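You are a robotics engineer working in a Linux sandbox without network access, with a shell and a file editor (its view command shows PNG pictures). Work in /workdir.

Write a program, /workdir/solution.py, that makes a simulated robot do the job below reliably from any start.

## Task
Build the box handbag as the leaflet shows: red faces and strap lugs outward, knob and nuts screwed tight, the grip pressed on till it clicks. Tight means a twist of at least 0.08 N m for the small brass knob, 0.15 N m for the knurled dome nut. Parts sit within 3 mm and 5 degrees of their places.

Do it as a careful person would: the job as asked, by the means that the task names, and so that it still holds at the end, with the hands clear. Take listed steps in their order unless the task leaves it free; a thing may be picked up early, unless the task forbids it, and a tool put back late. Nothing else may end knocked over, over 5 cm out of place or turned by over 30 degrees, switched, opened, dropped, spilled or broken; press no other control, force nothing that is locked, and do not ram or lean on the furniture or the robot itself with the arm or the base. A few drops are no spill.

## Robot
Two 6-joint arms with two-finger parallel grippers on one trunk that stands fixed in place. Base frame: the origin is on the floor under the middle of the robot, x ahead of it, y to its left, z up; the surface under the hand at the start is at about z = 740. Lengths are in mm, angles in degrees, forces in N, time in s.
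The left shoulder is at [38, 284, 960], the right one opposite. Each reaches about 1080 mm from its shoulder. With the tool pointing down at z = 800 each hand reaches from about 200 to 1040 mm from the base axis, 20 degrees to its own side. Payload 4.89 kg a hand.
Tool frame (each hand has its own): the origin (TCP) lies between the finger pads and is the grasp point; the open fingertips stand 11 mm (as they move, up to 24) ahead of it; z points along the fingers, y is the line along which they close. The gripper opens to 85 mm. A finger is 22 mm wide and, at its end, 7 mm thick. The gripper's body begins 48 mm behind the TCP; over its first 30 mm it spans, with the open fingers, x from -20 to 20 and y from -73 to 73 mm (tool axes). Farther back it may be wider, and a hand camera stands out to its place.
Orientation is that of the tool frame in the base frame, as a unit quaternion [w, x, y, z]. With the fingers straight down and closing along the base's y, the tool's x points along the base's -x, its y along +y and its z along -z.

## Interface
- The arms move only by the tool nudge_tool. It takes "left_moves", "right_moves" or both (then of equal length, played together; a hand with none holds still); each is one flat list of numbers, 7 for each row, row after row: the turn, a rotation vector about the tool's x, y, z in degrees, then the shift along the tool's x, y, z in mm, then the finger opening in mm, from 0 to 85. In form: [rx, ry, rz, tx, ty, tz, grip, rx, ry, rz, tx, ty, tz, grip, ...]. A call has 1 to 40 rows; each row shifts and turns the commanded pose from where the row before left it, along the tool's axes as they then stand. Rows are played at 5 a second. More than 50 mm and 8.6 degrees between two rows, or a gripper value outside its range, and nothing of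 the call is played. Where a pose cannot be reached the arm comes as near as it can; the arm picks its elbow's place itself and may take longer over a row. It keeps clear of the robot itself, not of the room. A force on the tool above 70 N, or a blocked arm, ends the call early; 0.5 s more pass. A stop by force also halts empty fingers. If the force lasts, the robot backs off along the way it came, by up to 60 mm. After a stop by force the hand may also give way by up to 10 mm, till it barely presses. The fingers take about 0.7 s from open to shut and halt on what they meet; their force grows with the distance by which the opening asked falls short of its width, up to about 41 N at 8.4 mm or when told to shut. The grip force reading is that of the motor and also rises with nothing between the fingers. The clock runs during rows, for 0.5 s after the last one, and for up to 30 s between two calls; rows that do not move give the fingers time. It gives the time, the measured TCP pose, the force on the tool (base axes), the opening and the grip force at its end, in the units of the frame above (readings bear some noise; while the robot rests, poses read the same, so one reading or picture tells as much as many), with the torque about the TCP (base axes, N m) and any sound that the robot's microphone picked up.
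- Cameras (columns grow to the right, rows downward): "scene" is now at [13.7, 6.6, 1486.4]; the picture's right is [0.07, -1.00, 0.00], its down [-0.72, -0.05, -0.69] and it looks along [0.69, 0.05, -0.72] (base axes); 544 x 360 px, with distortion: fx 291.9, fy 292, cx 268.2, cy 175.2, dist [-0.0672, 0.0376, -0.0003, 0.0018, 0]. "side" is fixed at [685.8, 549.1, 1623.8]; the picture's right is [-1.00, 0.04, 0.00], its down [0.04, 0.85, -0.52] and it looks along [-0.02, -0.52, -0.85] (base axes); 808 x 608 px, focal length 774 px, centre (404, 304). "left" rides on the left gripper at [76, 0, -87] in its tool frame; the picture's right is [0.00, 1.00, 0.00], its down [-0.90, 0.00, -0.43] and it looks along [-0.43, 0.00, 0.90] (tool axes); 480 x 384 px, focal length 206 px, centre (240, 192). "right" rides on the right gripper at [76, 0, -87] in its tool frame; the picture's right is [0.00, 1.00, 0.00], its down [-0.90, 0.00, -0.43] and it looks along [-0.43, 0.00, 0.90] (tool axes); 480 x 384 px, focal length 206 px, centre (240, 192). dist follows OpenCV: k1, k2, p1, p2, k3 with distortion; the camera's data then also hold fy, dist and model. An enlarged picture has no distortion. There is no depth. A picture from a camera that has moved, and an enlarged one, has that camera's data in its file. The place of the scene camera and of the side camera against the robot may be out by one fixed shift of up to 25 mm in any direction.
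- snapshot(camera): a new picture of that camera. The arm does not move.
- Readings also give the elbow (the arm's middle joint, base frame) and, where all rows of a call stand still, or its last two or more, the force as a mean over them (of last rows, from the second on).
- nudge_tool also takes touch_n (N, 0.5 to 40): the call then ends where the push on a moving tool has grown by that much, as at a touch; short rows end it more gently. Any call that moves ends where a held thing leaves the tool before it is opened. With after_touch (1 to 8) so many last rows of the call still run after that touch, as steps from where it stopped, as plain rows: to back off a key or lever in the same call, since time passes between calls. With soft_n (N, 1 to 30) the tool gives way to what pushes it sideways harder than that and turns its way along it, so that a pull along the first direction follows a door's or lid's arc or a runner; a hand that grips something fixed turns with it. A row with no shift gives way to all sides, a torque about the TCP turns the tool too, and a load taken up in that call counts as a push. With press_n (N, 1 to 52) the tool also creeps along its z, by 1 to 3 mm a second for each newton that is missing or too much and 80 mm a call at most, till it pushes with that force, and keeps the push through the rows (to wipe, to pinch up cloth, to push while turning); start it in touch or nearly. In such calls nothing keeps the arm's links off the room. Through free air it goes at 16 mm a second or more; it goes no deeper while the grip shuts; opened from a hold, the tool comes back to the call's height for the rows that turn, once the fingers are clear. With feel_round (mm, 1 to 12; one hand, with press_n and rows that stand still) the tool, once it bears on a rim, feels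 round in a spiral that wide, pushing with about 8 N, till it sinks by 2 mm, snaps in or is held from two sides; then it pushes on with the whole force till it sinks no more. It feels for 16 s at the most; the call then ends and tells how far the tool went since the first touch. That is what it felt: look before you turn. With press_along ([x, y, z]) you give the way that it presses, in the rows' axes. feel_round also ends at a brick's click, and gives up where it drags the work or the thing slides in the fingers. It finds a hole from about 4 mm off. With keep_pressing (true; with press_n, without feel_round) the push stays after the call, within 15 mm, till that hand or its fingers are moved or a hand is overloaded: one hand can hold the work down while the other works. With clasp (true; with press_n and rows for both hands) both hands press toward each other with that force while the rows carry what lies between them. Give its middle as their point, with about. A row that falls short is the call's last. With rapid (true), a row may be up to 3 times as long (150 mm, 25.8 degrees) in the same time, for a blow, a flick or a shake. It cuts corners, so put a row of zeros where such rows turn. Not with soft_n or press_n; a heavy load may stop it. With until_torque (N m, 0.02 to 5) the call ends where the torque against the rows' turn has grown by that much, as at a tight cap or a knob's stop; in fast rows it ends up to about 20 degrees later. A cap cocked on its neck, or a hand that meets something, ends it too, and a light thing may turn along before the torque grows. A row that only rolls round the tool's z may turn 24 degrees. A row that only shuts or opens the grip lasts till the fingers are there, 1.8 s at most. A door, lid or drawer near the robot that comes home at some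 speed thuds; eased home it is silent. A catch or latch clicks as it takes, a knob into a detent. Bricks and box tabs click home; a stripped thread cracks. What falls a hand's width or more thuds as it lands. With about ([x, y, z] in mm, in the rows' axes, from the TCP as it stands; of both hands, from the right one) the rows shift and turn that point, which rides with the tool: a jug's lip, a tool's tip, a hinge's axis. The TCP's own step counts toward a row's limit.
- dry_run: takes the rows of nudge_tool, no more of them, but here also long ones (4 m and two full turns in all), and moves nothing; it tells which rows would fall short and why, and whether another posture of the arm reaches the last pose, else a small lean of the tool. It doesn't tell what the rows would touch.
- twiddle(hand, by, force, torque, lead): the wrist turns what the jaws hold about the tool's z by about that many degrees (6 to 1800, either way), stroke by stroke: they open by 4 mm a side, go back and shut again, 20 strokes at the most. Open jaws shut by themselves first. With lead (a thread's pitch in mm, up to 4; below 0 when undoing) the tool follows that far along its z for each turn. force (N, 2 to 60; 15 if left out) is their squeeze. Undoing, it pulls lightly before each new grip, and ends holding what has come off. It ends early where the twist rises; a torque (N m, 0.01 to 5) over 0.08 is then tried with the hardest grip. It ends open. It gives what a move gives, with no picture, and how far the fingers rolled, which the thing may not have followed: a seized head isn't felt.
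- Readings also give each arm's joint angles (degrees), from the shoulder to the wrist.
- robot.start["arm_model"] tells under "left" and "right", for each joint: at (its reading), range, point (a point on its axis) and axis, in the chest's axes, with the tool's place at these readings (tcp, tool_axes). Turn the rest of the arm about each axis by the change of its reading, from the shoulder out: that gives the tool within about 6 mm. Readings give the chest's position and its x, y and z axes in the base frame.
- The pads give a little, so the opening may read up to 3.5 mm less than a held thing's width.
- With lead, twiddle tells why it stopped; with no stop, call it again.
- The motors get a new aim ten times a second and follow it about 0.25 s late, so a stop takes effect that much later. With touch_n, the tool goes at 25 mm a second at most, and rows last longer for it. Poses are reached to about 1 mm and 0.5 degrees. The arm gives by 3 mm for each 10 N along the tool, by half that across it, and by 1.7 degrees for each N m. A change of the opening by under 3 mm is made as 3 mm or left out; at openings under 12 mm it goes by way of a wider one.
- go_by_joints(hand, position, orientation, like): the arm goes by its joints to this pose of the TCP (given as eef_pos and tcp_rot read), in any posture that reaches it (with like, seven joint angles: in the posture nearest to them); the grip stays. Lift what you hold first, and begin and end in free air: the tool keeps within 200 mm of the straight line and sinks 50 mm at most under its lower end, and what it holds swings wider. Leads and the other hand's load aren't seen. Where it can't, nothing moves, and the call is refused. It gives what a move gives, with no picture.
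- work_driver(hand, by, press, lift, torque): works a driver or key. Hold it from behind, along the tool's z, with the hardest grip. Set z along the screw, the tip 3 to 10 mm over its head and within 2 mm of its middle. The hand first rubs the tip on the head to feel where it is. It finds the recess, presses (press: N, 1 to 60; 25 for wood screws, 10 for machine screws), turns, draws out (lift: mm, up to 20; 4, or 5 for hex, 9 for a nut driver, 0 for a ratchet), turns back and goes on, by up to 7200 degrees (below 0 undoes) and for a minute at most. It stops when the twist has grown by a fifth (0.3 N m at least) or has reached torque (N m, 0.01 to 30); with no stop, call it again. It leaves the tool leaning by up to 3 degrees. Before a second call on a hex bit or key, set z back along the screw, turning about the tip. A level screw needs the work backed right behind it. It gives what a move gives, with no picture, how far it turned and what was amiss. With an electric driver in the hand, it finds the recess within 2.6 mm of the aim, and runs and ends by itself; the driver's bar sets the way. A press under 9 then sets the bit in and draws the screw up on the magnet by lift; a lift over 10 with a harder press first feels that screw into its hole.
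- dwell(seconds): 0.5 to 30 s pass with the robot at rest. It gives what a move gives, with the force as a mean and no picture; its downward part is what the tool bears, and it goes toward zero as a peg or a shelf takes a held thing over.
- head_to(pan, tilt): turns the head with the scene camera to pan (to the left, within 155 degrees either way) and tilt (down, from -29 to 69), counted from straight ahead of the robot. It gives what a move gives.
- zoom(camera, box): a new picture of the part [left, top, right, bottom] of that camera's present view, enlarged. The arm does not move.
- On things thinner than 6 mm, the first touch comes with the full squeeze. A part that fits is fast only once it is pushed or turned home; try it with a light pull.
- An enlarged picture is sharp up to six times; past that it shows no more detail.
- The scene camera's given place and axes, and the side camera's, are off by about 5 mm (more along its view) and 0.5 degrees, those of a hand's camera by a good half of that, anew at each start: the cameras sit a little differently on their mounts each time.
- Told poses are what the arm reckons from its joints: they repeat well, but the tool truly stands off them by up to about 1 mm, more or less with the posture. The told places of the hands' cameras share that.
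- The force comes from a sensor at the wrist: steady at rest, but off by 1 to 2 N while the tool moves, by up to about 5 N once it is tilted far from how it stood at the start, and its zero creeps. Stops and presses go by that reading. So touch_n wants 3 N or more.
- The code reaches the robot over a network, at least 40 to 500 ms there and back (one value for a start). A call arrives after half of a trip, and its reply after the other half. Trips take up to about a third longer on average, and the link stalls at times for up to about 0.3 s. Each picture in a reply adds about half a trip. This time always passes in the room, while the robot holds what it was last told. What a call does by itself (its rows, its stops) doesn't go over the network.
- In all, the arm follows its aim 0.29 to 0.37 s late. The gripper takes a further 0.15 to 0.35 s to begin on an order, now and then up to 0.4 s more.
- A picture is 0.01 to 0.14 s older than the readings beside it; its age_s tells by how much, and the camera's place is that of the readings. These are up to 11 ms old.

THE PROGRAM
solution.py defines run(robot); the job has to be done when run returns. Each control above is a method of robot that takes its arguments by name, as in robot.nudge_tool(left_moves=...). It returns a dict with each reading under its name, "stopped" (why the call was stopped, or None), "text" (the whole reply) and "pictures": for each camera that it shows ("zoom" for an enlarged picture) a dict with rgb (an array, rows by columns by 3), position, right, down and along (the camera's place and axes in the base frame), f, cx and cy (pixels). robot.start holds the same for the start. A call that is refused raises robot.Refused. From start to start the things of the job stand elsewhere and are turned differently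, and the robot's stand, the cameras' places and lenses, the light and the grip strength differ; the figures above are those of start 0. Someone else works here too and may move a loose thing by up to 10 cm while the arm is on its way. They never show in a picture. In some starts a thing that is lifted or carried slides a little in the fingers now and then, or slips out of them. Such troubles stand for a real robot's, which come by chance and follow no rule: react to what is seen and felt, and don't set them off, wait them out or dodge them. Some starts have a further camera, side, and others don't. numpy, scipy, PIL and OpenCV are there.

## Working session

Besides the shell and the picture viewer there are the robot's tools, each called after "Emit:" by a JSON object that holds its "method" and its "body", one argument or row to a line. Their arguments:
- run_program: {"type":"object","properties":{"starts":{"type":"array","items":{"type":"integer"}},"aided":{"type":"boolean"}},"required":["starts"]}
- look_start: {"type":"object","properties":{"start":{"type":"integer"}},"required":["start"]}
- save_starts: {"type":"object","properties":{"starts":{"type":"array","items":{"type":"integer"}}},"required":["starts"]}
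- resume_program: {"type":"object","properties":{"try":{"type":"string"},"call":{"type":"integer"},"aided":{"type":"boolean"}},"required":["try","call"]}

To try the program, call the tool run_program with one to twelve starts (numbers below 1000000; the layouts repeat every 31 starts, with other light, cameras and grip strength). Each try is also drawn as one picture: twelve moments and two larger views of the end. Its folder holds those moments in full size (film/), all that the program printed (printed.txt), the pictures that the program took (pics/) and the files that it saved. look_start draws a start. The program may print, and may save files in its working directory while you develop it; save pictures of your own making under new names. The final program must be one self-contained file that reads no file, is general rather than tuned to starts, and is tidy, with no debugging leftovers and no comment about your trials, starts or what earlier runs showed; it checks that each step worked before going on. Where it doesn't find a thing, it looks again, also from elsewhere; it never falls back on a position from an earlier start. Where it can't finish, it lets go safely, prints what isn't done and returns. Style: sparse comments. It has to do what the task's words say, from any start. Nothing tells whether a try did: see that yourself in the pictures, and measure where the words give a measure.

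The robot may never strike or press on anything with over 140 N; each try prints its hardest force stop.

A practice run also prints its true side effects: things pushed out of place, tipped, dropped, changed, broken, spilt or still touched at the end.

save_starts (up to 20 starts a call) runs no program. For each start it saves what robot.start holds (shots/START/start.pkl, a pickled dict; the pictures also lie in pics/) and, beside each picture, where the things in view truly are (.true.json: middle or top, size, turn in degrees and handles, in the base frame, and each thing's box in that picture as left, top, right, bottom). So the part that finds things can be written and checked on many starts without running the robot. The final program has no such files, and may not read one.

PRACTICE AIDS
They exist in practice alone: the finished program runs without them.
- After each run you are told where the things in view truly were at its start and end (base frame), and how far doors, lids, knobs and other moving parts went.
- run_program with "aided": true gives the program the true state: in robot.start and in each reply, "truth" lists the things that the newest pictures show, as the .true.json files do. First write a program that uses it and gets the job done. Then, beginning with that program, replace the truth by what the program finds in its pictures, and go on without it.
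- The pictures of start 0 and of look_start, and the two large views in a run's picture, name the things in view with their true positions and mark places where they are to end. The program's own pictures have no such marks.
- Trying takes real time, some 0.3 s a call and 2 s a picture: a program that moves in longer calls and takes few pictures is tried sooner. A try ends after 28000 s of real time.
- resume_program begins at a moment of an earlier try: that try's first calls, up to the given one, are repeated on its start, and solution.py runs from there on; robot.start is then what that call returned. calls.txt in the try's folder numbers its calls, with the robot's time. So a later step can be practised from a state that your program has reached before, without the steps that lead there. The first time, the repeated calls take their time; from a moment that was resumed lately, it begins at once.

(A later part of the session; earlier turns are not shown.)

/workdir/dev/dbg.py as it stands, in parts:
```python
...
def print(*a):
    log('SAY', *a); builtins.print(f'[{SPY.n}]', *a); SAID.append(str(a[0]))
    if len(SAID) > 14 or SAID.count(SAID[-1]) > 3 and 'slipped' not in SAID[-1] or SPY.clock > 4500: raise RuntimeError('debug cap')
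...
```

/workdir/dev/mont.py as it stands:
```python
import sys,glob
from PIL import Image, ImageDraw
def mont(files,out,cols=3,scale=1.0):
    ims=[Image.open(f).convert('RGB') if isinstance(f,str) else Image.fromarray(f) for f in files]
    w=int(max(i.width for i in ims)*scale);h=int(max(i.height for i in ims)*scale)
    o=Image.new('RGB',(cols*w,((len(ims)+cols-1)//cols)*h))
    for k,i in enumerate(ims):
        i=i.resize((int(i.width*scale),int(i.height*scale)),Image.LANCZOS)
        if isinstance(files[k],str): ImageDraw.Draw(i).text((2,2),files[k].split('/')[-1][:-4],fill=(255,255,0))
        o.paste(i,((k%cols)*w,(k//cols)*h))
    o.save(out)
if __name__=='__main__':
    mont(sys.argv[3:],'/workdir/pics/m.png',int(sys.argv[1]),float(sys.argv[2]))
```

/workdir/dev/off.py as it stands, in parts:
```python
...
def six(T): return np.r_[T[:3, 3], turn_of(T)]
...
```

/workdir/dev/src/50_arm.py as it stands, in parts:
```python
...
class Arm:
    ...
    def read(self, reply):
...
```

```bash
cd /workdir; sed -n 300,560p dev/src/70_job.py
```

```text
        for floor, step, force in ((seat.entry + 3, 5, 6), (gentle, step, force), (6, 5, 7), (-3, 2, 6)):
            goal = raised(tool, max(floor, -3))
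            if goal[2, 3] < arm.pose[2, 3] - 1 and not arm.move(goal, step=step, rest=0, touch_n=force):
                break
        return arm.pose[2, 3] - tool[2, 3]

    def set_in(self, arm, seat):
        """Lowers the load into its seat, lifting it and trying a little aside where it catches."""
        home = {'end': 3.5, 'top': 3.4, 'knob': 99, 'nut': 99, 'grip': 99}.get(seat.kind, 7)
        misses = []
        for _ in range(4):
            pose, offset = self.aim_at(arm, seat), next_offset(misses)
            arm.go(frame((*offset, seat.entry + 14)) @ pose @ inv(arm.hold), step=15)
            for _ in range(3 if seat.kind in PANELS else 8):
                left = self.lower(arm, frame((*offset, 0)) @ pose, seat)
                if left < home:
                    return
                at_entry = left > seat.entry - 4
                misses.append((offset if seat.kind in PANELS else (arm.load.pose - pose)[:2, 3], 1.3 if at_entry else 0.5, 0.93))
                offset = next_offset(misses)
                arm.move(raised(arm.pose, 5 if at_entry else 2), frame((*offset, left + 4)) @ pose @ inv(arm.hold), step=3)
            arm.go(raised(arm.pose, seat.entry + 12 - left), step=8)
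            misses = [(offset, window, 0.6) for offset, window, _ in misses]
        raise Trouble(f'the {seat.kind} did not go in')

    def screw(self, arm, seat):
        """Starts the load on its thread, then turns it till the twist says twice that it is tight.

        A nut is turned in short strokes, which keep the knuckles off the handle."""
        torque, pitch, stroke = (0.12, 0.8, 360) if seat.kind == 'knob' else (0.22, 1.0, 110)
        axis, upright = frame(arm.hold[:3, 3]), tipped(arm.pose, arm.pose[:3, 2], -Z, arm.pose[:3, 3])
        arm.load = None
        for turn, count, force in ((-8, 7, 3), (8, 14, 4)):
            arm.play([axis @ frame(turn=(0, 0, turn)) @ inv(axis)] * count, press_n=force)
        upright[:3, 3] = (*(arm.pose @ axis)[:2, 3], self.place_of(seat)[2, 3] + 3 + fingertip(arm.grasp.width))
        self.let_go(arm)
        stops = 0
        for _ in range(4400 // stroke):
            arm.roll_to(upright @ frame(turn=(0, 0, -55)))
            arm.read(self.robot.twiddle(hand=arm.name, by=stroke, force=15, torque=torque, lead=pitch))
            arm.aim, stops = arm.pose, (stops + 1) * ('torque asked' in arm.said)
            if stops == 2 or 'on nothing' in arm.said:
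                break
        seat.fast = stops == 2
        arm.roll_to(upright)

    def snap(self, arm, seat):
        """Presses the load on, ever harder, till it clicks; with the fingertips from above if the pads slide on it."""
        def press(forces):
            start = arm.pose[2, 3]
            for force in forces:
                if not seat.fast and start - arm.pose[2, 3] < 6:
                    arm.play([np.eye(4)] * 6, press_n=force)
                    seat.fast = 'snap' in arm.said or 'click' in arm.said

        arm.load = None
        press((15, 21, 26, 31, 36))
        if not seat.fast:
            self.let_go(arm)
            arm.go(raised(arm.pose, 35), step=10)
            arm.fingers(0)
            arm.move(raised(arm.pose, -30), step=2, rest=0, touch_n=5)
            press((25, 35, 45, 52))
            arm.go(raised(arm.pose, 10), step=5)

    def fasten(self, arm, seat):
        """Screws or presses the load home if it needs that, lets it go and checks it."""
        part = arm.load
        try:
            if seat.kind in SCREWED:
                self.screw(arm, seat)
            elif seat.kind == 'grip':
                self.snap(arm, seat)
        finally:
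            self.let_go(arm)
        part.pose = self.place_of(seat)
        arm.go(raised(arm.pose, 60), step=15)
        self.verify(arm, seat, part)

    def mount(self, arm, seat, pose):
        seat.pose = pose
        self.set_in(arm, seat)
        self.fasten(arm, seat)

    def verify(self, arm, seat, part):
        """Looks whether a part sits, and where the bag now stands: the base has play in its jig, each part on its rods."""
        top = max(body.corners[:, 2].max() for body in self.bag + [part])
        centre = self.base.pose[:3, 3] * (1, 1, 0) + (0, 0, top + 60)
        poses = [pointing(centre, yaw) @ frame((x, 0, 0)) for x in (-40, 0, 30) for yaw in (0, 180)]
        self.travel(arm, next((T for T in poses if room(arm, T, arm.opening, self.things()) > 12), arm.pose))
        views = [arm.look(apply(self.base.pose, box((x - 30, x + 30), (-30, 30), (80, ROD_TOP))), 5) for x in (-ROD_X, ROD_X)]
        views.append(arm.look(part.corners, 8))
        for guides in ([self.base, Body('tips', self.base.pose)], self.bag):
            marks, others = [b.at(b.pose) for b in guides], [b for b in self.bag if b not in guides] + [part]
            if fit(marks, views, others, search=3, reaches=(1.2, 0.7, 0.4, 0.3), spread=(2, 2, 0, 0, 0, 1)) > 0.55:
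                motion = marks[0].pose @ inv(self.base.pose)
                for body in self.bag + [part]:
                    body.pose = rigid(motion @ body.pose)
                break
        afar = self.from_afar(np.vstack([part.corners, self.base.corners]), 10, self.bag)
        if not self.seated(seat, part, views + [afar]):
            raise Trouble(f'the {part.kind} does not sit in its place')
        for body in [part] + [s.body for s in self.seats if s.kind == 'end' and s.body and not self.seats[5].body]:
            fit([body], views, self.things(), reaches=(1.2, 0.7, 0.4, 0.3), spread=(1, 1, 0, 0, 0, 2))

    def seated(self, seat, part, views):
        """Counts a part as built in if the views show it in its seat."""
        trials = [part.at(raised(self.place_of(seat), h)) for h in (0, 4, 8)]
        scores = [fit([b], views, self.things(part), reaches=(2, 1.2, 0.7, 0.5), spread=(2, 2, 2, 2, 2, 2)) for b in trials]
        if max(scores) > 0.4 and self.sits(trials[np.argmax(scores + np.array([0.08, 0, 0]))], seat, 2.8, 6) and seat.fast:
            self.count_in(part, seat)
        return bool(seat.body)

    def sits(self, part, seat, height, turn):
        """Whether a part stands over its seat, no higher and no more turned than that."""
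        offset = inv(self.place_of(seat) @ inv(seat.pose)) @ part.pose
        middle = apply(offset, part.shape.middle) - apply(seat.pose, part.shape.middle)
        turned = angle(offset[:3, 2], Z) if part.kind in ROUND else min(gap(offset, pose)[1] for pose in seat.poses)
        return np.hypot(*middle[:2]) < 3.5 and -3 < middle[2] < height and turned < turn

    def count_in(self, part, seat):
        self.loose.remove(part)
        seat.body, part.pose = part, self.place_of(seat)

    # ------------------------------------------------------------ what to do next

    def onward(self, arm, grasp, part, seat):
        """The step that sets a held part in, or puts it down ready for that."""
        if (pose := self.seat_for(arm, grasp, part, seat)) is not None:
            return partial(self.mount, arm, seat, pose)
        if grasp.toward[2] < -0.7 and part.kind not in PANELS:
            pose = self.place_for(arm, grasp, part, Z, lambda: self.way_in(part, seat, self.things(part)))
            return None if pose is None else partial(self.put_down, arm, pose)
        return None

    def passes(self, arm, grasp, part, seat):
        """Steps by which the other arm takes a held part over and goes on with it."""
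        holding = [gripper(backed(grasp.pose, d), min(grasp.width + 12, 85)) for d in (0, 40)]
        choice = [g for g in grasps_of(part.kind) if (g.upright or g.toward[2] < -0.7 and part.kind not in PANELS)
                  and 60 < angle(g.toward, grasp.toward) < 136]
        for taken in sorted(choice, key=lambda g: g.cost + 10 * (not g.upright) + abs(angle(g.toward, grasp.toward) - 90) / 10):
            if (clearance([gripper(backed(taken.pose, d), min(taken.width + 16, 85)) for d in (0, 40)], holding) > 9
                    and (pose := self.meeting(arm, grasp, taken, part)) is not None
                    and (step := self.onward(self.other(arm), taken, part, seat))):
                return [partial(self.hand_over, arm, taken, pose), step]
        return None

    def plan(self, part, seat, things, detours=2):
        """Steps that bring a part into its seat, or at least nearer to lying ready for that."""
        def ways(wanted, count):
            for arm, grasp, opening in itertools.islice(self.takes(part, wanted, things), count):
                yield arm, grasp, partial(self.take, arm, part, grasp, opening)

        if way := self.way_in(part, seat, things):
            arm, grasp, opening, pose = way
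            return [partial(self.take, arm, part, grasp, opening), partial(self.mount, arm, seat, pose)]
        for arm, grasp, take in ways(lambda g: g.toward[2] < -0.7 and part.kind not in PANELS, 40):
            if step := self.onward(arm, grasp, part, seat):
                return [take, step]
        for arm, grasp, take in ways(lambda g: part.shape.radius > 70, 16):
            if steps := self.passes(arm, grasp, part, seat):
                return [take, *steps]
        for depth, wanted in itertools.product(range(detours), (lambda g: abs(g.toward[2]) < 0.72, lambda g: g.toward[2] > 0.72)):
            for arm, grasp, take in ways(wanted, 6):
                pose = self.place_for(arm, grasp, part, grasp.upside(part.kind), lambda: self.plan(part, seat, self.things(part), depth))
                if pose is not None:
                    return [take, partial(self.put_down, arm, pose)]
        return None

    def clear_way(self, part, seat):
        """Steps that move a neighbour aside which keeps the hands from a part."""
        near = [b for b in self.loose if b is not part and b.kind not in PANELS and clearance([part], [b], 90) < 90]
        for body in sorted(near, key=lambda b: clearance([part], [b], 90)):
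            if self.plan(part, seat, self.things(part, body)) and not self.burdens(body):
                for arm, grasp, opening in itertools.islice(self.takes(body, None, self.things(body)), 20):
                    if (pose := self.place_for(arm, grasp, body, grasp.upside(body.kind))) is not None:
                        return [partial(self.take, arm, body, grasp, opening), partial(self.put_down, arm, pose)]
        return None

    def burdens(self, part):
        """Loose parts that lie on this one."""
        lifted = [part.at(raised(part.pose, h)) for h in (5, 10, 20)]
        return [b for b in self.loose if b is not part and clearance(lifted, [b]) < min(-1.5, clearance([part], [b]) - 0.5)]

    def refasten(self, part, seat):
        """Steps for a part that has caught on its seat: lifting it would lift the bag."""
        for arm, grasp, opening in self.takes(part, lambda g: g.upright and abs(g.pose[1, 1]) > 0.99, self.things(part)):
            if abs(arm.solve(part.pose @ grasp.pose)[5]) < 110:
                return [partial(self.take, arm, part, grasp, opening, 0), partial(self.fasten, arm, seat)]
        return None

    def advance(self, seat):
        """Does the next thing toward filling a seat."""
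        parts = sorted((p for p in self.loose if p.kind == seat.kind), key=lambda p: gap(p.pose, self.place_of(seat))[0])
        if not parts:
            raise Trouble(f'the {seat.kind} was not found')
        if seat.fast and self.sits(parts[0], seat, 2, 5):
            return self.count_in(parts[0], seat)
        plans = itertools.chain((self.plan(p, seat, self.things(p)) for p in parts if not self.burdens(p)),
                                (self.clear_way(p, seat) for p in parts))
        if seat.kind in FASTENED and self.sits(parts[0], seat, seat.entry + 2, 20):
            plans = [self.refasten(parts[0], seat)]
        steps = next(filter(None, plans), None)
        if not steps:
            raise Trouble(f'found no way to take the {seat.kind}')
        for step in steps:
            step()

    def free_hands(self):
        """Puts down what the hands hold."""
        for arm in filter(lambda arm: arm.load, self.arms):
            part = arm.load
            pose = self.place_for(arm, arm.grasp, part, arm.grasp.upside(part.kind))
            try:
                if pose is not None:
                    self.put_down(arm, pose)
            except Trouble as trouble:
                print(trouble)
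            if arm.load:
                arm.move(raised(arm.pose, TABLE_Z - part.corners[:, 2].min()), step=4, touch_n=5)
                self.let_go(arm)
                arm.move(backed(arm.pose, 60), step=15)

    def build(self):
        self.survey(self.find_bag())
        for seat in self.seats:
            lost = False
            for _ in range(14):
                try:
                    if lost:
                        self.free_hands()
                        self.survey()
                    lost = False
                    if not seat.body:
                        self.advance(seat)
                except Rethink:
                    pass
                except (Trouble, self.robot.Refused) as trouble:
                    print(trouble)
                    lost = True
                if seat.body:
                    break
            else:
                raise Trouble(f'gave up on the {seat.kind}')


def run(robot):
    job = Job(robot)
    for task in (job.build, job.free_hands, job.park_both):
        try:
            task()
        except (Trouble, robot.Refused) as trouble:
            print(trouble)
    undone = [seat.kind for seat in job.seats if not seat.body]
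    print('Not done: ' + ', '.join(undone) if undone else 'The handbag is built.')
```

```bash
cd /workdir; cat dev/src/40_finding.py
```

```text
# ---------------------------------------------------------------- finding things

def find_board(view):
    """A rough pose of the board: the bluish rectangle with warmer wood all round it."""
    blueness = np.clip(np.log(view.tone[..., 2] / view.tone[..., 0]), -0.3, 0.3)
    blueness -= np.median(blueness)
    border = np.full((74, 160), -1, np.float32)
    border[4:-4, 4:-4], border[10:-10, 10:-10] = 0.75, 0
    border -= border.mean() * (border != 0) / (border != 0).mean()
    grid = 5.0 * np.stack([*np.meshgrid(np.arange(-180, 180), np.arange(-110, 110)), np.zeros((220, 360))], axis=-1)
    found = []
    for yaw in range(50, 131, 2):
        plane = frame((650, 0, TABLE_Z + BOARD_THICKNESS), (0, 0, yaw))
        flat = cv2.remap(blueness, view.project(apply(plane, grid))[0].astype(np.float32), None, cv2.INTER_LINEAR)
        _, score, _, (i, j) = cv2.minMaxLoc(cv2.matchTemplate(flat, border, cv2.TM_CCORR))
        found.append((score / (border > 0).sum(), plane @ frame(grid[j + 37, i + 80] - (2.5, 2.5, 0))))
    score, pose = max(found, key=lambda option: option[0])
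    return [pose @ frame(turn=(0, 0, flip)) @ frame((0, -45, 0)) for flip in (0, 180)] if score > 0.05 else []


# Brightness, warmth and pinkness of the materials (log scale): their means, then their spreads.
SHADES, SPREADS = np.array([[(-0.25, -0.28, 0.02), (0.25, 0.035, 0.025)], [(0.12, 0.28, -0.02), (0.25, 0.04, 0.03)],
                            [(-0.5, 0.33, 0.15), (0.42, 0.13, 0.04)], [(-0.45, 0.72, 0.72), (0.42, 0.16, 0.18)],
                            [(-0.05, 0.65, -0.31), (0.45, 0.16, 0.07)], [(-0.7, -0.07, 0.09), (0.42, 0.06, 0.04)],
                            [(0.55, -0.06, 0.06), (0.22, 0.06, 0.035)], [(-0.22, 0.125, -0.015), (0.3, 0.04, 0.03)]]).transpose(1, 0, 2)
SIDES = np.array([frame(turn=t) for t in ((0, 0, 0), (180, 0, 0), (90, 0, 0), (-90, 0, 0), (0, 90, 0), (0, -90, 0))])
FOUND = 0.7


class Sheet:
    """A view at half size, with the depth and the material that each pixel should show; no depth where that is unknown."""

    def __init__(self, view, known):
        self.view, self.size = view, view.size // 2
        small = cv2.resize(view.rgb, tuple(self.size.tolist()), interpolation=cv2.INTER_AREA)
        self.shades = np.float32(np.log(small + 12.0) @ np.array([(1 / 3, 1, 1), (1 / 3, 0, -2), (1 / 3, -1, 1)]))
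        pixels = 2 * np.dstack(np.meshgrid(*map(np.arange, self.size))) + 0.5
        self.rays = np.float32(np.dstack([(pixels - view.centre) / view.f, np.ones(small.shape[:2])]) @ view.pose[:3, :3].T)
        self.depth, self.material = np.full(small.shape[:2], np.inf, np.float32), np.full(small.shape[:2], -1, np.int8)
        for body in known + view.hands:
            self.draw(body)
        self.depth[self.material < 0] = 0

    def draw(self, body):
        back, blind = inv(body.pose), body in self.view.hands or body.kind == 'leaflet'
        for solid in body.shape.solids:
            pixels, scale = self.view.project(apply(body.pose, solid.points))
            behind = scale > self.view.f
            if behind.all():
                continue
            bounds = (pixels.min(axis=0) / 2 - 6, pixels.max(axis=0) / 2 + 6)
            low, high = ((0, 0), self.size) if behind.any() else np.clip(bounds, 0, self.size).astype(int)
            window = np.s_[low[1]:high[1], low[0]:high[0]]
            depth = solid.hit(apply(back, self.view.eye), apply(back, self.view.eye + self.rays[window]), 3.0 if blind else 0.3)
            nearer = depth < self.depth[window]
            self.depth[window][nearer] = 0 if blind else depth[nearer]
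            self.material[window][nearer] = -1 if blind else solid.colour

    def gains(self, points, colours):
        """Which points show, and how much (-1 to 1) their pixels speak for these materials and against the expected ones."""
        pixels, scale = self.view.project(points)
        i, j = np.moveaxis(np.clip(pixels / 2, 0, self.size - 1).astype(int), -1, 0)
        shown = self.view.inside(pixels) & (self.view.f / scale < self.depth[j, i] + 3)
        chance = self.chance[j, i, colours]
        usual = self.chance[j, i, self.material[j, i]] + 0.3 * (self.chance[j, i, MAT] + self.chance[j, i, PINE])
        return shown, (chance - usual) / (chance + usual + 1)


def hover(part, others):
    """How high a part is over what lies under it."""
    underside = part.shape.face[part.shape.normal @ part.pose[2, :3] < -0.5]
    points, eye, least = apply(part.pose, np.vstack([part.shape.corners, underside])), part.middle + 1e5 * Z, 99.0
    for body in others:
        if np.linalg.norm(body.middle - part.middle) < body.shape.radius + part.shape.radius + 20:
            back = inv(body.pose)
            for solid in body.shape.solids:
                heights = (solid.hit(apply(back, eye), apply(back, points), -0.5) - 1) * (eye[2] - points[:, 2]) - 0.5
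                least = min(least, heights[heights > -6 - 9 * (body.kind == 'table')].min(initial=least))
    return least


def squared(part):
    """The plainest of a part's poses that look the same: top up, and a round part's x level or along the base's y."""
    pose, middle = part.pose.copy(), frame(part.shape.middle)
    if pose[2, 2] < -0.8 and part.kind in INVERTIBLE + ('end',):
        pose = pose @ middle @ frame(turn=(180, 0, 0)) @ inv(middle)
    if part.kind in ROUND:
        axis = pose[:3, 2].copy()
        x = unit(np.cross(axis, Z) if abs(axis[2]) < 0.87 else Y - axis * axis[1])
        pose[:3, :3] = np.array([x, np.cross(axis, x), axis]).T
    return pose


def settle(part, views, others, search=0, reaches=(3, 2, 1.2, 0.7, 0.4)):
    """Fits a part to pictures, flat on what bears it if that agrees; returns how likely it lies so."""
    agree = fit([part], views, others, search, reaches)
    axes = np.vstack([squared(part)[:3, :3].T, -squared(part)[:3, :3].T])
    up = axes[axes[:, 2].argmax()]
    flat = part.at(tipped(part.pose, up, Z, part.middle))
    if angle(up, Z) < 25 and abs(height := hover(flat, others)) < 8:
        flat.pose = raised(flat.pose, -height)
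        racked = part.kind in PANELS and abs(flat.pose[2, 2]) > 0.9
        axes = frame(flat.middle * (1, 1, 0) + (0, 0, flat.corners[:, 2].min()), turn_of(flat.pose) * racked)
        score = fit([flat], views, others, 0, reaches[1:], spread=(3, 3, 0, 3 * racked, 0, 3), axes=axes)
        if score > agree - 0.12 - 0.1 * racked:
            part.pose = flat.pose
            return score + 0.06 + 0.04 * (flat.pose[2, 2] > 0.9)
    return agree - 0.02 * np.clip(abs(hover(part, others)) - 1, 0, 10)


def look_alikes(part, kinds):
    """Bodies of these kinds in the place of a part, each way up and round."""
    middle = part.pose @ frame(part.shape.middle)
    turns = [(0, 0, 0), (180, 0, 0)] + [(0, 180, 0), (0, 0, 180)] * (part.kind not in ROUND + REVERSIBLE)
    turns += [(90, 0, 0), (-90, 0, 0)] * (part.kind in ROUND + ('grip',)) + [(0, 90, 0), (0, -90, 0)] * (part.kind in ROUND)
    return [Body(kind, middle @ frame(turn=turn) @ frame(-shape_of(kind).middle)) for kind in kinds for turn in turns]


class Finder:
    """Finds things in views as the poses at which their colours explain what the known things do not."""

    def __init__(self, views, known):
        self.views, self.known = views, list(known)
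        self.sheets, self.random = [Sheet(view, self.known) for view in views], np.random.default_rng()
        for camera in {view.camera for view in views}:
            sheets = [sheet for sheet in self.sheets if sheet.view.camera == camera]
            cast = np.median(np.vstack([s.shades[s.material == m][::7] - SHADES[m] for s in sheets for m in (MAT, PINE)]), axis=0)
            for sheet in sheets:
                off = (((sheet.shades - cast)[..., None, :] - SHADES) / SPREADS) ** 2
                sheet.chance = np.float32(np.exp(-0.5 * off.sum(axis=-1)) * 0.05 / SPREADS.prod(axis=1))

    def add(self, body):
        self.known.append(body)
        for sheet in self.sheets:
            sheet.draw(body)

    def rate(self, shape, poses, count=400, behind=()):
        """For poses: the mean gain over what shows of the shape, and how much shows, summed over the views."""
        turn = poses[:, :3, :3].transpose(0, 2, 1)
        points, normals = shape.face[:count] @ turn + poses[:, None, :3, 3], shape.normal[:count] @ turn
        gained, seen = np.zeros((2, len(poses)))
        for sheet in self.sheets:
            pixels, scale = sheet.view.project(points.mean(axis=1))
            near = sheet.view.inside(pixels, -shape.radius * np.minimum(scale, 5)[:, None])
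            if near.any():
                facing = np.maximum(np.einsum('nkd,nd->nk', normals[near], unit(sheet.view.eye - points[near].mean(axis=1))), 0)
                shown, gain = sheet.gains(points[near], shape.colour[:count])
                for body in behind:
                    shown &= ~body.hides(sheet.view.eye, points[near].reshape(-1, 3), 1).reshape(shown.shape)
                gained[near] += (facing * shown * gain).mean(axis=1)
                seen[near] += (facing * shown).mean(axis=1)
        return gained, seen

    def guesses(self, shape, count):
        """Random poses that bring a point of the shape onto a pixel of its colour that nothing explains."""
        eyes, rays, colours = [], [], []
        for sheet, colour in itertools.product(self.sheets, np.unique(shape.colour)):
            usual = np.take_along_axis(sheet.chance, sheet.material[..., None], axis=2)[..., 0]
            odd = (sheet.chance[..., colour] > 2 + 2 * usual) & (sheet.depth > 0)
            found = sheet.rays[cv2.erode(odd.astype(np.uint8), np.ones((2, 2))) > 0]
            rays.append(found)
            eyes.append(np.broadcast_to(sheet.view.eye, found.shape))
            colours.append(np.full(len(found), colour))
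        eyes, rays, colours = map(np.concatenate, (eyes, rays, colours))
        if not len(rays):
            return np.zeros((0, 4, 4))
        sample = self.random.integers(len(shape.face), size=count)
        pick = self.random.integers(len(rays), size=count)
        for colour in np.unique(colours):
            alike = shape.colour[sample] == colour
            pick[alike] = self.random.choice(np.flatnonzero(colours == colour), alike.sum())
        poses = SIDES[self.random.choice(6, count, p=[0.5] + [0.1] * 5)]
        poses[:, :3, :3] = Rotation.from_rotvec(self.random.uniform(0, 7, (count, 1)) * Z).as_matrix() @ poses[:, :3, :3]
        ground = TABLE_Z + self.random.choice([0, 0, 9, 9, 9, 17, 21, 115], count)
        anchor = np.einsum('nij,nj->ni', poses[:, :3, :3], shape.face[sample])
        height = ground + anchor[:, 2] - (poses[:, 2, :3] @ shape.corners.T).min(axis=1)
        poses[:, :3, 3] = eyes[pick] + rays[pick] * ((height - eyes[pick, 2]) / rays[pick, 2])[:, None] - anchor
        return poses

    def improve(self, shape, poses, reach, rounds=8):
        """Jiggles poses in ever smaller steps toward a higher gain; returns them, the best first."""
        for k in np.linspace(1, 0.12, rounds) ** 1.5:
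            steps = self.random.normal(size=(len(poses), 40, 6)) * (1, 1, 0.4, 0.6, 0.6, 1) * k * reach
            steps *= self.random.random(steps.shape) < 0.5
            steps[:, 0] = 0
            trials = np.repeat(poses[:, None], 40, axis=1).reshape(-1, 4, 4)
            middle, steps = trials[:, :3, :3] @ shape.middle + trials[:, :3, 3], steps.reshape(-1, 6)
            trials[:, :3, :3] = Rotation.from_rotvec(steps[:, 3:] * 1.5 / shape.radius).as_matrix() @ trials[:, :3, :3]
            trials[:, :3, 3] = middle + steps[:, :3] - trials[:, :3, :3] @ shape.middle
            score = self.score(shape, trials, int(60 / np.sqrt(k))).reshape(-1, 40)
            poses = trials.reshape(-1, 40, 4, 4)[np.arange(len(poses)), score.argmax(axis=1)]
        return poses[np.argsort(-self.score(shape, poses, 400))]

    def score(self, shape, poses, count):
        gained, seen = self.rate(shape, poses, count)
        return gained / np.sqrt(seen + 1)

    def search(self, shape):
        """Likely poses, the best first."""
        poses = self.guesses(shape, 5000)
        if not len(poses):
            return poses
        poses, kept = poses[np.argsort(-self.score(shape, poses, 50))], []
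        middles = poses[:, :3, :3] @ shape.middle + poses[:, :3, 3]
        for i in range(len(poses)):
            if len(kept) < 20 and (np.linalg.norm(middles[kept] - middles[i], axis=1) < shape.radius).sum() < 5:
                kept.append(i)
        return self.improve(shape, poses[kept], 3 + shape.radius / 8)

    def leaflet(self, board):
        """The leaflet, which stands on the table behind the board."""
        places = itertools.product(range(-400, 401, 20), range(-400, -110, 15), range(-130, -49, 5))
        poses = np.array([board @ frame((x, y, -BOARD_THICKNESS), (0, 0, yaw)) for x, y, yaw in places])
        leaflet = Body('leaflet', poses[self.score(shape_of('leaflet'), poses, 150).argmax()])
        fit([leaflet], self.views, self.known, search=20, reaches=(10, 6, 4, 2), spread=(20, 20, 0, 0, 0, 5))
        return leaflet

    def judge(self, part, neighbours=()):
        """Settles a part; returns how well its edges and its colours then agree with the views."""
        views = [v for v in self.views if v.inside(v.project(part.middle)[0], -part.shape.radius)]
        agree = settle(part, views, self.known + list(neighbours), 6 * (part.shape.radius > 40), (3, 1.8, 1.1, 0.7))
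        gained, seen = self.rate(part.shape, part.pose[None], behind=neighbours)
        return (agree + 0.5 * gained[0] / (seen[0] + 0.1)) * min(1, 0.4 + gained[0] / 0.4)

    def hidden(self, part):
        return self.rate(part.shape, part.pose[None])[1][0] < 0.25

    def find(self, kinds, hints=()):
        """A part of the first kind, or of the others, which look like it; None if none shows."""
        shape, places = shape_of(kinds[0]), []
        for pose in self.search(shape):
            if all(gap(pose @ frame(shape.middle), T @ frame(shape.middle))[0] > shape.radius / 2 for T in places):
                places.append(pose)
        parts = [Body(kinds[0], pose) for pose in (*places[:4], *hints)]
        if not parts:
            return None
        part = max(parts, key=self.judge)
        parts = look_alikes(part, kinds)
        parts += [b.at(self.improve(b.shape, b.pose[None], 3 + shape.radius / 12)[0]) for b in parts]
        score, part = max(((self.judge(b), b) for b in parts), key=lambda option: option[0])
        return part if score > FOUND else None

    def racked(self, kinds, board):
        """The panels of these kinds that stand in the rack."""
        slots = [board @ frame((RACK_X, y, 0)) for y in RACK_YS]
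        best = [(0, Body('pocket', slot)) for slot in slots]
        for _ in range(2):
            options = []
            for k, slot in enumerate(slots):
                neighbours = [b for i, (_, b) in enumerate(best) if b and i != k]
                panels = [[Body(kind, slot @ frame(turn=(0, 0, yaw))) for yaw in (0, 180)] for kind in kinds]
                options.append([max(((self.judge(b, neighbours), b) for b in pair), key=lambda o: o[0]) for pair in panels])
                options[-1] += [(FOUND, None)] * 3
            best = max(([row[i] for row, i in zip(options, order)] for order in itertools.permutations(range(len(kinds) + 3), 3)),
                       key=lambda choice: sum(score for score, _ in choice))
        return [b for _, b in best if b]
```

```bash
cd /workdir; for f in dbg.py ed.py off.py mock.py why.py fing.py brief.sh show.py build.py opt2.py; do echo "#### $f"; cat dev/$f; done
```

```text
#### dbg.py
import pickle, time, traceback, builtins
np.set_printoptions(suppress=True, precision=2, linewidth=250)
LOG = open('log.txt', 'w'); T0 = time.time(); SAID = []
class Spy:
    def __init__(self, robot):
        self.z, self.r, self.start, self.n, self.clock, self.truth = int('zoom' in robot.start.get('pictures', {})), robot, robot.start, 0, 0, []
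        self.Refused = robot.Refused
        self.seen = {}; self.note(robot.start)
    def note(self, out):
        for t in out.get('truth', []): self.seen[t['name'], tuple(np.round(np.array(t['centre']) / 4))] = t
    def __getattr__(self, name):
        def call(**k):
            out = getattr(self.r, name)(**k)
            self.n += 1
            self.z += name == 'zoom'
            self.clock = out.get('clock', self.clock)
            if 'truth' in out: self.truth = out['truth']; self.note(out)
            if name not in ('zoom', 'snapshot'):
                h = k.get('hand') or ('left' if 'left_moves' in k else 'right')
                mv = k.get(h + '_moves', [])
                opts = {a: b for a, b in k.items() if not a.endswith('_moves') and a != 'hand'}
                extra = [l for l in out['text'].split('\n') if not l.startswith(('left_', 'right_', 'clock', 'chest', 'head pan', 'left joints', 'right joints'))]
                log(' ', name[:5], h[0], len(mv) // 7, opts or '', out[h + '_eef_pos'], 'F', out[h + '_wrist_force'], 'T', out[h + '_wrist_torque'], 'w', out[h + '_width'], 'j', out[h + '_joint angles'][-1], ' '.join(extra)[:400])
            return out
        return call
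SPY = None
def log(*a):
    builtins.print(f'[{SPY.n} {SPY.clock:.0f} w{time.time() - T0:.0f} c{time.process_time():.0f}]' if SPY else '', *a, file=LOG, flush=True)
def print(*a):
    log('SAY', *a); builtins.print(f'[{SPY.n}]', *a); SAID.append(str(a[0]))
    if len(SAID) > 14 or SAID.count(SAID[-1]) > 3 and 'slipped' not in SAID[-1] or SPY.clock > 4500: raise RuntimeError('debug cap')
def six(T): return np.r_[T[:3, 3], turn_of(T)]
FITS, STATES = [], {}
_view = View.__init__
def _init(self, *a, **k):
    _view(self, *a, **k); self.n = SPY.z
View.__init__ = _init
def packb(b): return (b.kind, b.pose.copy(), 2 * np.abs(b.shape.solids[4].points[:, 1]).min() if b.kind == 'gripper' else 0)
def packv(v): return dict(n=v.n, told=v.told, f=v.f, centre=v.centre, camera=v.camera, fix=v.fix.copy(), hands=[packb(h) for h in v.hands])
def record(who, bodies, views, others, before, r, k={}):
    FITS.append(dict(who=who, n=SPY.n, before=before, views=[packv(v) for v in views], others=[packb(b) for b in others if b not in bodies and b.kind != 'walls'], k=k,
                     after=[packb(b) for b in bodies], agree=r, fixes=[v.fix.copy() for v in views]))
    ax = k.get('axes'); B, A = before[0][1], bodies[0].pose
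    ax = frame(apply(B, bodies[0].shape.middle)) if ax is None else ax
    log(f'FIT{len(FITS) - 1}', who, bodies[0].kind, round(r, 2), 'moved', six(inv(ax) @ A @ inv(B) @ ax), 'mid', bodies[0].middle, 'tilt', round(angle(A[:3, 2], Z)))
def caller():
    return [f.name for f in traceback.extract_stack(limit=5)[:-2] if f.name[0] != '<'][-1]
_fit, _settle = fit, settle
def fit(bodies, views, others=(), *a, **k):
    who, before = caller(), [packb(b) for b in bodies]
    r = _fit(bodies, views, others, *a, **k)
    if who not in ('settle', 'refit'): record(who, bodies, views, others, before, r, k)
    return r
def settle(part, views, others, *a, **k):
    who, before = caller(), [packb(part)]
    r = _settle(part, views, others, *a, **k)
    if who != 'judge': record(who, [part], views, others, before, r)
    return r
NAMES = {'walnut bag end': 'end', 'badge leather panel': 'badge', 'pocket leather panel': 'pocket', 'cream divider': 'divider', 'walnut bag rim': 'rim', 'leather bag top': 'top', 'strap lug': 'lug', 'black collar': 'collar', 'brass bag handle': 'handle', 'small brass knob': 'knob', 'black leather grip': 'grip', 'knurled dome nut': 'nut'}
def from_truth(t):
    kind = NAMES[t['name']]
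    yaw = t['yaw'] + (180 if kind in ('badge', 'pocket') else 0)
    if kind in ROUND: yaw = 0
    return Body(kind, frame(t['centre'], (0, 0, yaw)) @ frame(-shape_of(kind).middle))
def save():
    pickle.dump(FITS, open('fits.pkl', 'wb')); pickle.dump(STATES, open('states.pkl', 'wb'))
def state(job):
    return dict(board=job.board.pose, base=job.base.pose, leaflet=job.leaflet.pose, loose=[(b.kind, b.pose) for b in job.loose], built=[(s.pose, s.body and s.body.pose) for s in job.seats],
                fix=[a.fix for a in job.arms], head=job.head.fix, asked=[a.asked for a in job.arms])
def truths(kind): return [(t['centre'], t['yaw'], t['tilt']) for t in SPY.truth if NAMES.get(t['name']) == kind]
def traced(name):
    f = getattr(Job, name)
    def g(self, *a, **k):
        if name in ('take', 'put_down', 'hand_over', 'mount'): log('DO', name, a[0].name, *[x.kind if hasattr(x, 'kind') else six(x.pose if hasattr(x, 'pose') else x).round() if not np.isscalar(x) else x for x in a[1:]])
        if name in ('advance', 'survey') and self.leaflet and not any(arm.load for arm in self.arms):
            STATES[SPY.n] = state(self); log('STEP', a[0].kind if name == 'advance' else 'survey'); save()
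        if name == 'take_stock': FITS.append(dict(who='stock', n=SPY.n, views=[packv(v) for v in a[0].views], others=[packb(b) for b in a[0].known], before=[packb(b) for b in self.loose])); mine = FITS[-1]; t0 = time.time()
        r = f(self, *a, **k)
        if name == 'take_stock':
            mine.update(after=[packb(b) for b in self.loose], fixes=[v.fix for v in a[0].views], agree=0)
            log(f'STOCK FIT{len(FITS) - 1}', f'{time.time() - t0:.0f}s missing', self.missing(), ' '.join(f'{b.kind}{b.middle.round().astype(int).tolist()}t{angle(b.pose[:3, 2], Z):.0f}' for b in self.loose).replace(', ', ','))
        elif name == 'measure_hold':
            log(name, round(r, 2), 'hold', six(a[0].hold @ a[0].grasp.pose))
            if FITS: FITS.append(dict(FITS[-1], who='hold', after=[packb(a[0].load)], agree=r))
        elif name in ('seated', 'inspect'): log(name, r, 'TRUTH', truths(a[1].kind))
        elif r is not None: log(name, np.round(r, 2))
        return r
    setattr(Job, name, g)
for name in ('measure_hold', 'lower', 'take', 'put_down', 'hand_over', 'mount', 'advance', 'survey', 'take_stock', 'seated', 'inspect'): traced(name)

def restore(robot, run, call):
    S = pickle.load(open(f'/workdir/runs/{run}/states.pkl', 'rb'))[call]
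    robot.start = pickle.load(open(f'/workdir/runs/{run}/start.pkl', 'rb'))
    robot.n = call
    def find_bag(job):
        job.set_board(S['board'])
        job.base, job.leaflet = [Body(k, S[k]) for k in ('base', 'leaflet')]
        job.loose = [Body(*b) for b in S['loose']]
        for s, (pose, at) in zip(job.seats, S['built']):
            s.pose, s.body = pose, None if at is None else Body(s.kind, at)
        job.head.fix = S['head']
        r = robot.dwell(seconds=0.5)
        for a, fix, asked in zip(job.arms, S['fix'], S['asked']):
            a.fix, a.asked = fix, asked
            a.read(r); a.aim = a.pose
        return 'resume'
    Job.find_bag, survey = find_bag, Job.survey
    Job.survey = lambda self, views=(): survey(self) if views != 'resume' or RESUME[2:] else None
_run = run
def run(robot):
    global SPY
    SPY = Spy(robot)
    if RESUME: restore(SPY, *RESUME[:2])
    pickle.dump(SPY.start, open('start.pkl', 'wb'))
    try: _run(SPY)
    except Exception as e: builtins.print(SPY.n, repr(e)); log(traceback.format_exc())
    save()
RESUME = None
#### ed.py
def sub(name, old, new, count=1):
    f = '/workdir/dev/' + name
    s = open(f).read()
    assert s.count(old) >= 1, ('MISSING', name, old[:70])
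    assert count != 1 or s.count(old) == 1, ('MANY', name, old[:70])
    open(f, 'w').write(s.replace(old, new))
def between(name, start, end, new):
    f = '/workdir/dev/' + name
    s = open(f).read()
    i = s.index(start); j = s.index(end, i) if end else len(s)
    open(f, 'w').write(s[:i] + new + s[j:])
G, S, V, F, A, P, J = ['src/' + n + '.py' for n in ('10_geometry', '20_shapes', '30_vision', '40_finding', '50_arm', '60_planning', '70_job')]
#### off.py
import sys,glob,pickle,json,os
sys.path.insert(0,'/workdir/dev')
from mont import mont
for f in sorted(glob.glob('/workdir/dev/src/*.py')):
    exec(compile(open(f).read(),f,'exec'))
def draw(view,bodies,scale=1.0,others=()):
    im=cv2.resize(view.rgb,None,fx=scale,fy=scale,interpolation=cv2.INTER_CUBIC)
    for b in bodies:
        i=view.edges(b,list(bodies)+list(others))
        if len(i)==0: continue
        p=(view.project(apply(b.pose,b.shape.edge[i]))[0]+.5)*scale-.5
        for u in p: cv2.circle(im,(int(round(u[0])),int(round(u[1]))),1 if scale>=1.5 else 0,(0,255,0),-1)
    return im
def tool(p):
    T=frame(p['tcp'][0]);T[:3,:3]=p['tcp'][1];return T
def unpack(d,fix=np.eye(4)):
    P=d['told'];v=View(dict(rgb=d['rgb'],position=P[:3,3],right=P[:3,0],down=P[:3,1],along=P[:3,2],f=d['f'],cx=d['centre'][0]+.5,cy=d['centre'][1]+.5),d['camera'],d.get('fix',fix),[gripper(*h) for h in d['hands']])
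    return v
np.set_printoptions(suppress=True,precision=2,linewidth=170)
def six(T): return np.r_[T[:3, 3], turn_of(T)]
def unb(b): return gripper(b[1],b[2]) if b[0]=='gripper' else Body(b[0],b[1].copy())
def loadv(run,d):
    P=d['told'];fs=sorted(glob.glob(f'{run}/pics/*_zoom.png'),key=lambda f:int(f.split('/')[-1].split('_')[0]))[d['n']-1:]
    rgb=cv2.imread(fs[0])[...,::-1].copy()
    v=View(dict(rgb=rgb,position=P[:3,3],right=P[:3,0],down=P[:3,1],along=P[:3,2],f=d['f'],cx=d['centre'][0]+.5,cy=d['centre'][1]+.5),d['camera'],d['fix'],[unb(h) for h in d['hands']])
    v.n=d['n'];return v
def rundir(r): return r if '/' in r else glob.glob(f'/workdir/runs/{r}*')[0]
def fits(r): return pickle.load(open(rundir(r)+'/fits.pkl','rb'))
def replay(r,i):
    f=fits(r)[i]
    return [unb(b) for b in f['before']],[loadv(rundir(r),v) for v in f['views']],[unb(b) for b in f['others']],f
#### mock.py
exec(open('/workdir/dev/off.py').read())
class Mock:
    """kinematic stand-in; pictures are grey"""
    class Refused(Exception): pass
    def __init__(s, run):
        s.start=pickle.load(open(rundir(run)+'/start.pkl','rb')); s.say=lambda k:''; s.job=None; s.width={'left':85,'right':85}; s.held=None
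    def reply(s,text=''):
        out={'stopped':None,'text':text}
        for a in s.job.arms:
            T=s.T[a.name]; q=Rotation.from_matrix(T[:3,:3]).as_quat(); j=a.solve(T,a.joints); j=a.joints if j is None else j
            J=np.zeros(7); J[a.moving]=j
            out.update({a.name+'_tcp_rot':[q[3],*q[:3]],a.name+'_eef_pos':T[:3,3],a.name+'_joint angles':J,a.name+'_width':s.width[a.name],a.name+'_wrist_force':[0,0,0],a.name+'_wrist_torque':[0,0,0]})
        return out
    def nudge_tool(s,**k):
        for h in ('left','right'):
            if h+'_moves' in k:
                R=np.array(k[h+'_moves']).reshape(-1,7)
                for r in R:
                    lim=24 if np.abs(r[[0,1,3,4,5]]).max()<1e-6 else 8.6
                    if np.linalg.norm(r[:3])>lim or np.linalg.norm(r[3:6])>50: raise s.Refused('row %s'%r)
                    s.T[h]=s.T[h]@frame(r[3:6],r[:3])
                s.width[h]=max(R[-1,6],s.held or 0)
                print('nudge',h,len(R),{a:b for a,b in k.items() if 'moves' not in a},six(s.T[h]),R[-1,6])
        return s.reply(s.say(k))
    def twiddle(s,**k):
        s.T[k['hand']]=s.T[k['hand']]@frame(turn=(0.3,0.2,k['by']%170)); print('twiddle',k); return s.reply(s.say(k))
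    def zoom(s,camera,box):
        if camera=='scene': P=s.job.head.lens['pose']
        else: a=[a for a in s.job.arms if a.name==camera][0]; P=s.T[camera]@a.mount
        return {'pictures':{'zoom':dict(rgb=np.random.randint(100,110,(384,480,3),np.uint8),position=P[:3,3],right=P[:3,0],down=P[:3,1],along=P[:3,2],f=300,cx=240,cy=192)}}
def resume(run,call):
    S=pickle.load(open(rundir(run)+'/states.pkl','rb'))[call]; r=Mock(run); job=r.job=Job(r); r.T={a.name:a.pose.copy() for a in job.arms}
    job.set_board(S['board']); job.base,job.leaflet=[Body(k,S[k]) for k in('base','leaflet')]; job.loose=[Body(*b) for b in S['loose']]
    for s,(pose,at) in zip(job.seats,S['built']): s.pose,s.body=pose,None if at is None else Body(s.kind,at)
    return r,job
#### why.py
exec(open('/workdir/dev/mock.py').read())
import time,collections
def last(run,k=-1):
    return resume(run,sorted(pickle.load(open(rundir(run)+'/states.pkl','rb')))[k])[1]
def why(job,part,show=8):
    things=job.things(part); C=collections.Counter(); rows=[]
    for g in grasps_of(part.kind):
        tool=part.pose@g.pose
        if not(tool[2,2]<-0.64 and abs(tool[2,1])<0.42): C['dir']+=1; continue
        if g.lowest(part.pose)<=TABLE_Z+0.9: C['low']+=1; continue
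        if not g.fits(part.shape): C['fits']+=1; continue
        sp,op=finger_room(tool,g.width,things)
        gaps={b.kind:round(min(clearance([gripper(backed(tool,d),w)],[b]) for d,w in((0,g.width),(0,min(85,g.width+6)),(25,min(85,g.width+6)),(60,min(85,g.width+6)))),1) for b in things}
        r=[reaches(a,(tool,backed(tool,65),raised(tool,40)),things) for a in job.arms]
        C['room' if sp<=1 else 'reach' if not any(r) else 'ok']+=1
        rows.append((min(gaps.values())+100*any(r),g.width,(g.pose[:3,3]+g.toward*fingertip(g.width)).round(1),g.toward.round(2),round(angle(tool[:3,2],-Z)),round(sp,1),r,{k:v for k,v in gaps.items() if v<3}))
    print(part.kind,six(inv(job.board.pose)@part.pose),'mid',part.middle,dict(C))
    for r in sorted(rows,key=lambda r:-r[0])[:show]: print('  ',*r[1:])
if __name__=='__main__':
  for run in sys.argv[1:]:
    job=last(run); seat=next(s for s in job.seats if not s.body)
    print(run,'leaflet',six(inv(job.board.pose)@job.leaflet.pose))
    why(job,[p for p in job.loose if p.kind==seat.kind][0])
#### fing.py
exec(open('/workdir/dev/off.py').read())
def sweeps(run,cam):
    F=[f for f in fits(run) if f['who']=='stock'][0]; st=pickle.load(open(rundir(run)+'/states.pkl','rb')); fix=st[min(st)]['fix'][cam=='right']
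    V=[loadv(rundir(run),v) for v in F['views'] if v['camera']==cam]
    for v in V: v.fix=fix
    return V
if __name__=='__main__':
    ims=[]
    for run in ('022_start10','022_start2'):
        V=sweeps(run,'left')
        for v in V[6:8]+V[10:11]:
            T=v.hands[0].pose; s=1 if v.inside(v.project(apply(T,(0,46,0)))[0]) else -1
            c=v.project(apply(T,(0,46*s,-5)))[0].astype(int); x0,y0=np.clip(c-(65,65),0,v.size-130)
            im=cv2.resize((255*(v.rgb[y0:y0+130,x0:x0+130]/255)**.6).astype(np.uint8),None,fx=4,fy=4,interpolation=cv2.INTER_CUBIC)
            for p in apply(T,box((-11,11),(s*42.6,s*50),(11.1,-7.6,-26.4))):
                u=(v.project(p)[0]+.5-(x0,y0))*4; cv2.circle(im,tuple(u.astype(int).tolist()),2,(0,255,0),-1)
            ims.append(im)
    mont(ims,'pics/m.png',3,1.0)
#### brief.sh
#!/bin/bash
# brief.sh RUN [width]: short log, runs of 'lower' joined
python3 - "$@" <<'P'
import sys,glob,re
f=glob.glob(f'/workdir/runs/{sys.argv[1]}/log.txt')[0]; W=int(sys.argv[2]) if len(sys.argv)>2 else 400
out=[]
for l in open(f):
    m=re.match(r'\[(\d+) (\d+)[^\]]*\] (\S+) ?(.*)',l.rstrip())
    if not m:
        if 'Error' in l or 'File' in l: out.append(l.rstrip())
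        continue
    n,t,tag,rest=m.groups(); rest=re.sub(r' +',' ',rest)
    if tag=='STEP': out.append(f'[{n} {t}] {rest}:')
    elif tag=='DO': out[-1]+=' '+' '.join(rest.split()[:2]).replace(' left','L').replace(' right','R')
    elif tag=='lower': out[-1]+=f' v{float(rest):.1f}'
    elif tag=='measure_hold': out[-1]+=' h'+rest.split()[0]+'('+','.join(f'{float(x):.1f}' for x in re.findall(r'-?\d+\.\d*',rest.split('[')[1])[:5:1]).replace('-0.0','0').replace('0.0','0')+')'
    elif tag in('inspect','seated'): out[-1]+=f' {tag[0]}:{rest.split()[0][0]}'+('' if rest.startswith('True') else rest.split('TRUTH')[1].replace('.0','').replace(' ',''))
    elif tag=='SAY': out.append(f'[{n} {t}] !! {rest}')
    elif tag=='STOCK': out.append(f'[{n} {t}] STOCK {rest}')
for o in out: print(o[:W])
P
#### show.py
exec(open('/workdir/dev/off.py').read())
r=sys.argv[1];ims=[]
for i in sys.argv[2:]:
    B,V,O,f=replay(r,int(i))
    B=[unb(b) for b in f['after']]
    for v,x in list(zip(V,f['fixes']))[:4]:
        v.fix=x;im=draw(v,B,1.0,O);cv2.putText(im,f'{i} {f["who"]} {f["agree"]:.2f}',(4,14),0,.5,(255,255,0));ims.append(im)
mont(ims,'/workdir/pics/m.png',3,1.0)
#### build.py
import sys,glob
src=''.join(open(f).read() for f in sorted(glob.glob('/workdir/dev/src/*.py')))
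extra=''.join(open('/workdir/dev/'+f).read() for f in sys.argv[1:])
open('/workdir/solution.py','w').write(src.rstrip()+'\n'+('\n\n'+extra if extra else ''))
#### opt2.py
exec(open('/workdir/dev/opt.py').read().split("if __name__")[0])
UPS={'end':[X,-X,Y,-Z],'divider':[Y],'badge':[Y,-Y],'rim':[Y],'top':[unit(np.array([0,.3,-1])),unit(np.array([.1,0,-1])),Y],'lug':[Z],'handle':[unit(np.array([0,1,-.1]))],'grip':[Y,-Z],'collar':[Y],'knob':[Y,-Z],'nut':[Y,-Z,unit(np.array([0,1,-.6]))]}
def case(a):
    kind,up,s=a;rng=np.random.default_rng(s+len(kind)*100)
    job,T=mkjob(s)
    for seat in job.seats:
        if seat.kind==kind: break
        p=next((p for p in job.loose if p.kind==seat.kind),None)
        if p: job.loose.remove(p)
        seat.body=Body(seat.kind,job.place_of(seat))
    parts=[p for p in job.loose if p.kind==kind]
    for p in parts[1:]: job.loose.remove(p)
    part=parts[0]
    ly=tipped(np.eye(4),up,Z,(0,0,0))@frame(-part.shape.middle);ly=raised(ly,-apply(ly,part.shape.corners)[:,2].min())
    while True:
        part.pose=job.board.pose@frame((rng.uniform(-300,300),rng.uniform(-80,170),0),(0,0,rng.uniform(0,360)))@ly
        if clearance([part],[Body('fittings',job.board.pose)]+job.things(part,job.board,job.table))>12: break
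    at=apply(inv(job.board.pose),part.middle).round()
    out,t=fill(job,seat)
    return kind,up.round(1),s,at[:2],' '.join(out),round(t)
if __name__=='__main__':
    from multiprocessing import Pool
    kinds=sys.argv[1:] or UPS
    for r in Pool(2).imap(case,[(k,u,s) for k in kinds for u in UPS[k] for s in (0,6,12)]): print(*r,flush=True)
```

```bash
cd /workdir; export OMP_NUM_THREADS=1 OPENBLAS_NUM_THREADS=1; cp -r dev/src dev/src_022; python3 dev/fing.py; cat > dev/x.py <<'E'
exec(open('/workdir/dev/off.py').read())
for run in sorted(glob.glob('/workdir/runs/02[012]*')):
    try: st=pickle.load(open(run+'/states.pkl','rb'))
    except Exception: continue
    if not st: continue
    s=st[min(st)]
    print(run[14:],six(s['fix'][0]),six(s['fix'][1]),six(s['head']))
E
python3 dev/x.py
```

```text
021_start0 [ 1.63 -3.64  2.07 -0.12  0.24  0.01] [-1.08 -2.59 -3.55  0.18  0.12 -0.08] [ -2.45   4.07 -17.78  -0.05  -0.43   0.23]
021_start10 [-0.87 -2.   -4.13 -0.27  0.04 -0.12] [-0.58 -1.22  4.02  0.26 -0.16  0.36] [ -4.73  -5.09 -11.39  -0.29   0.26  -0.34]
021_start16 [-1.49  1.8   1.69 -0.1   0.03 -0.14] [-2.33 -1.74  3.53 -0.3   0.18 -0.11] [ -6.04 -11.98 -10.87  -0.07  -0.32  -0.01]
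021_start2 [-0.31 -1.66 -6.37  0.06 -0.12  0.01] [-0.46  1.06 -7.47  0.21 -0.09  0.  ] [ 3.78 -5.38 -7.11  0.4   0.18 -0.1 ]
021_start3 [0.93 1.27 3.14 0.2  0.1  0.17] [ 2.1   1.79 -4.41 -0.22  0.07 -0.09] [  4.7  -20.5  -21.58  -0.62   0.08  -0.21]
021_start5 [-3.79 -3.66  3.59  0.07  0.37  0.14] [-0.55  1.51 -1.71 -0.39  0.15 -0.23] [ 11.76 -15.   -10.71  -0.16  -0.7    0.14]
021_start6 [-0.37  0.63 -2.93 -0.01 -0.02 -0.19] [ 3.11  2.97  1.    0.09 -0.08  0.25] [  1.7   -2.6  -16.95  -0.05  -0.15   0.31]
021_start8 [-4.32 -0.48  3.33  0.04  0.01  0.61] [-1.83 -0.87 -2.71 -0.05 -0.02  0.36] [ 8.46 -9.85 -9.99  0.12  0.49 -0.2 ]
022_start1 [-1.58  0.12 -1.04  0.06  0.29  0.14] [0.5  2.01 1.45 0.21 0.02 0.46] [ -4.32 -25.79 -19.7   -0.85  -0.09  -0.05]
022_start10 [-0.84 -1.92 -4.21 -0.26  0.03 -0.1 ] [-0.58 -1.1   4.09  0.28 -0.16  0.37] [ -4.94  -5.2  -11.56  -0.3    0.28  -0.34]
022_start13 [-1.2   2.27 -4.16  0.08  0.07 -0.1 ] [-0.6   0.94 -3.71 -0.17  0.16 -0.13] [ 12.97 -14.24  -4.63  -0.29  -0.11  -0.17]
022_start16 [-1.59  1.66  1.76 -0.1   0.03 -0.11] [-2.13 -1.52  3.48 -0.27  0.14 -0.12] [ -6.32 -11.71 -10.98  -0.06  -0.3    0.01]
022_start18 [-2.13 -0.71  3.65  0.14  0.02  0.15] [-1.14  1.12  3.68  0.17 -0.25 -0.37] [  6.11 -21.09 -20.26  -0.88  -0.18  -0.03]
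022_start2 [-0.28 -1.5  -6.37  0.08 -0.13  0.04] [-0.48  0.95 -7.5   0.18 -0.07  0.  ] [ 3.82 -5.47 -7.09  0.39  0.18 -0.09]
022_start4 [ 2.14  0.35 -0.98 -0.21  0.13 -0.31] [-2.18 -0.52 -0.27  0.17  0.29  0.13] [  2.62 -19.18 -10.7   -0.08  -0.06  -0.29]
022_start5 [-3.69 -3.3   3.51  0.1   0.35  0.17] [-0.84  1.71 -1.6  -0.36  0.19 -0.22] [ 11.61 -14.99 -10.76  -0.16  -0.69   0.15]
022_start6 [-0.29  0.4  -2.96 -0.04 -0.03 -0.18] [ 2.97  2.98  0.89  0.09 -0.07  0.24] [  1.71  -2.48 -16.96  -0.05  -0.14   0.32]
022_start8 [-4.35 -0.43  3.29  0.04  0.05  0.55] [-1.83 -0.85 -2.65 -0.06 -0.03  0.36] [  8.53 -10.22  -9.98   0.1    0.48  -0.23]
```

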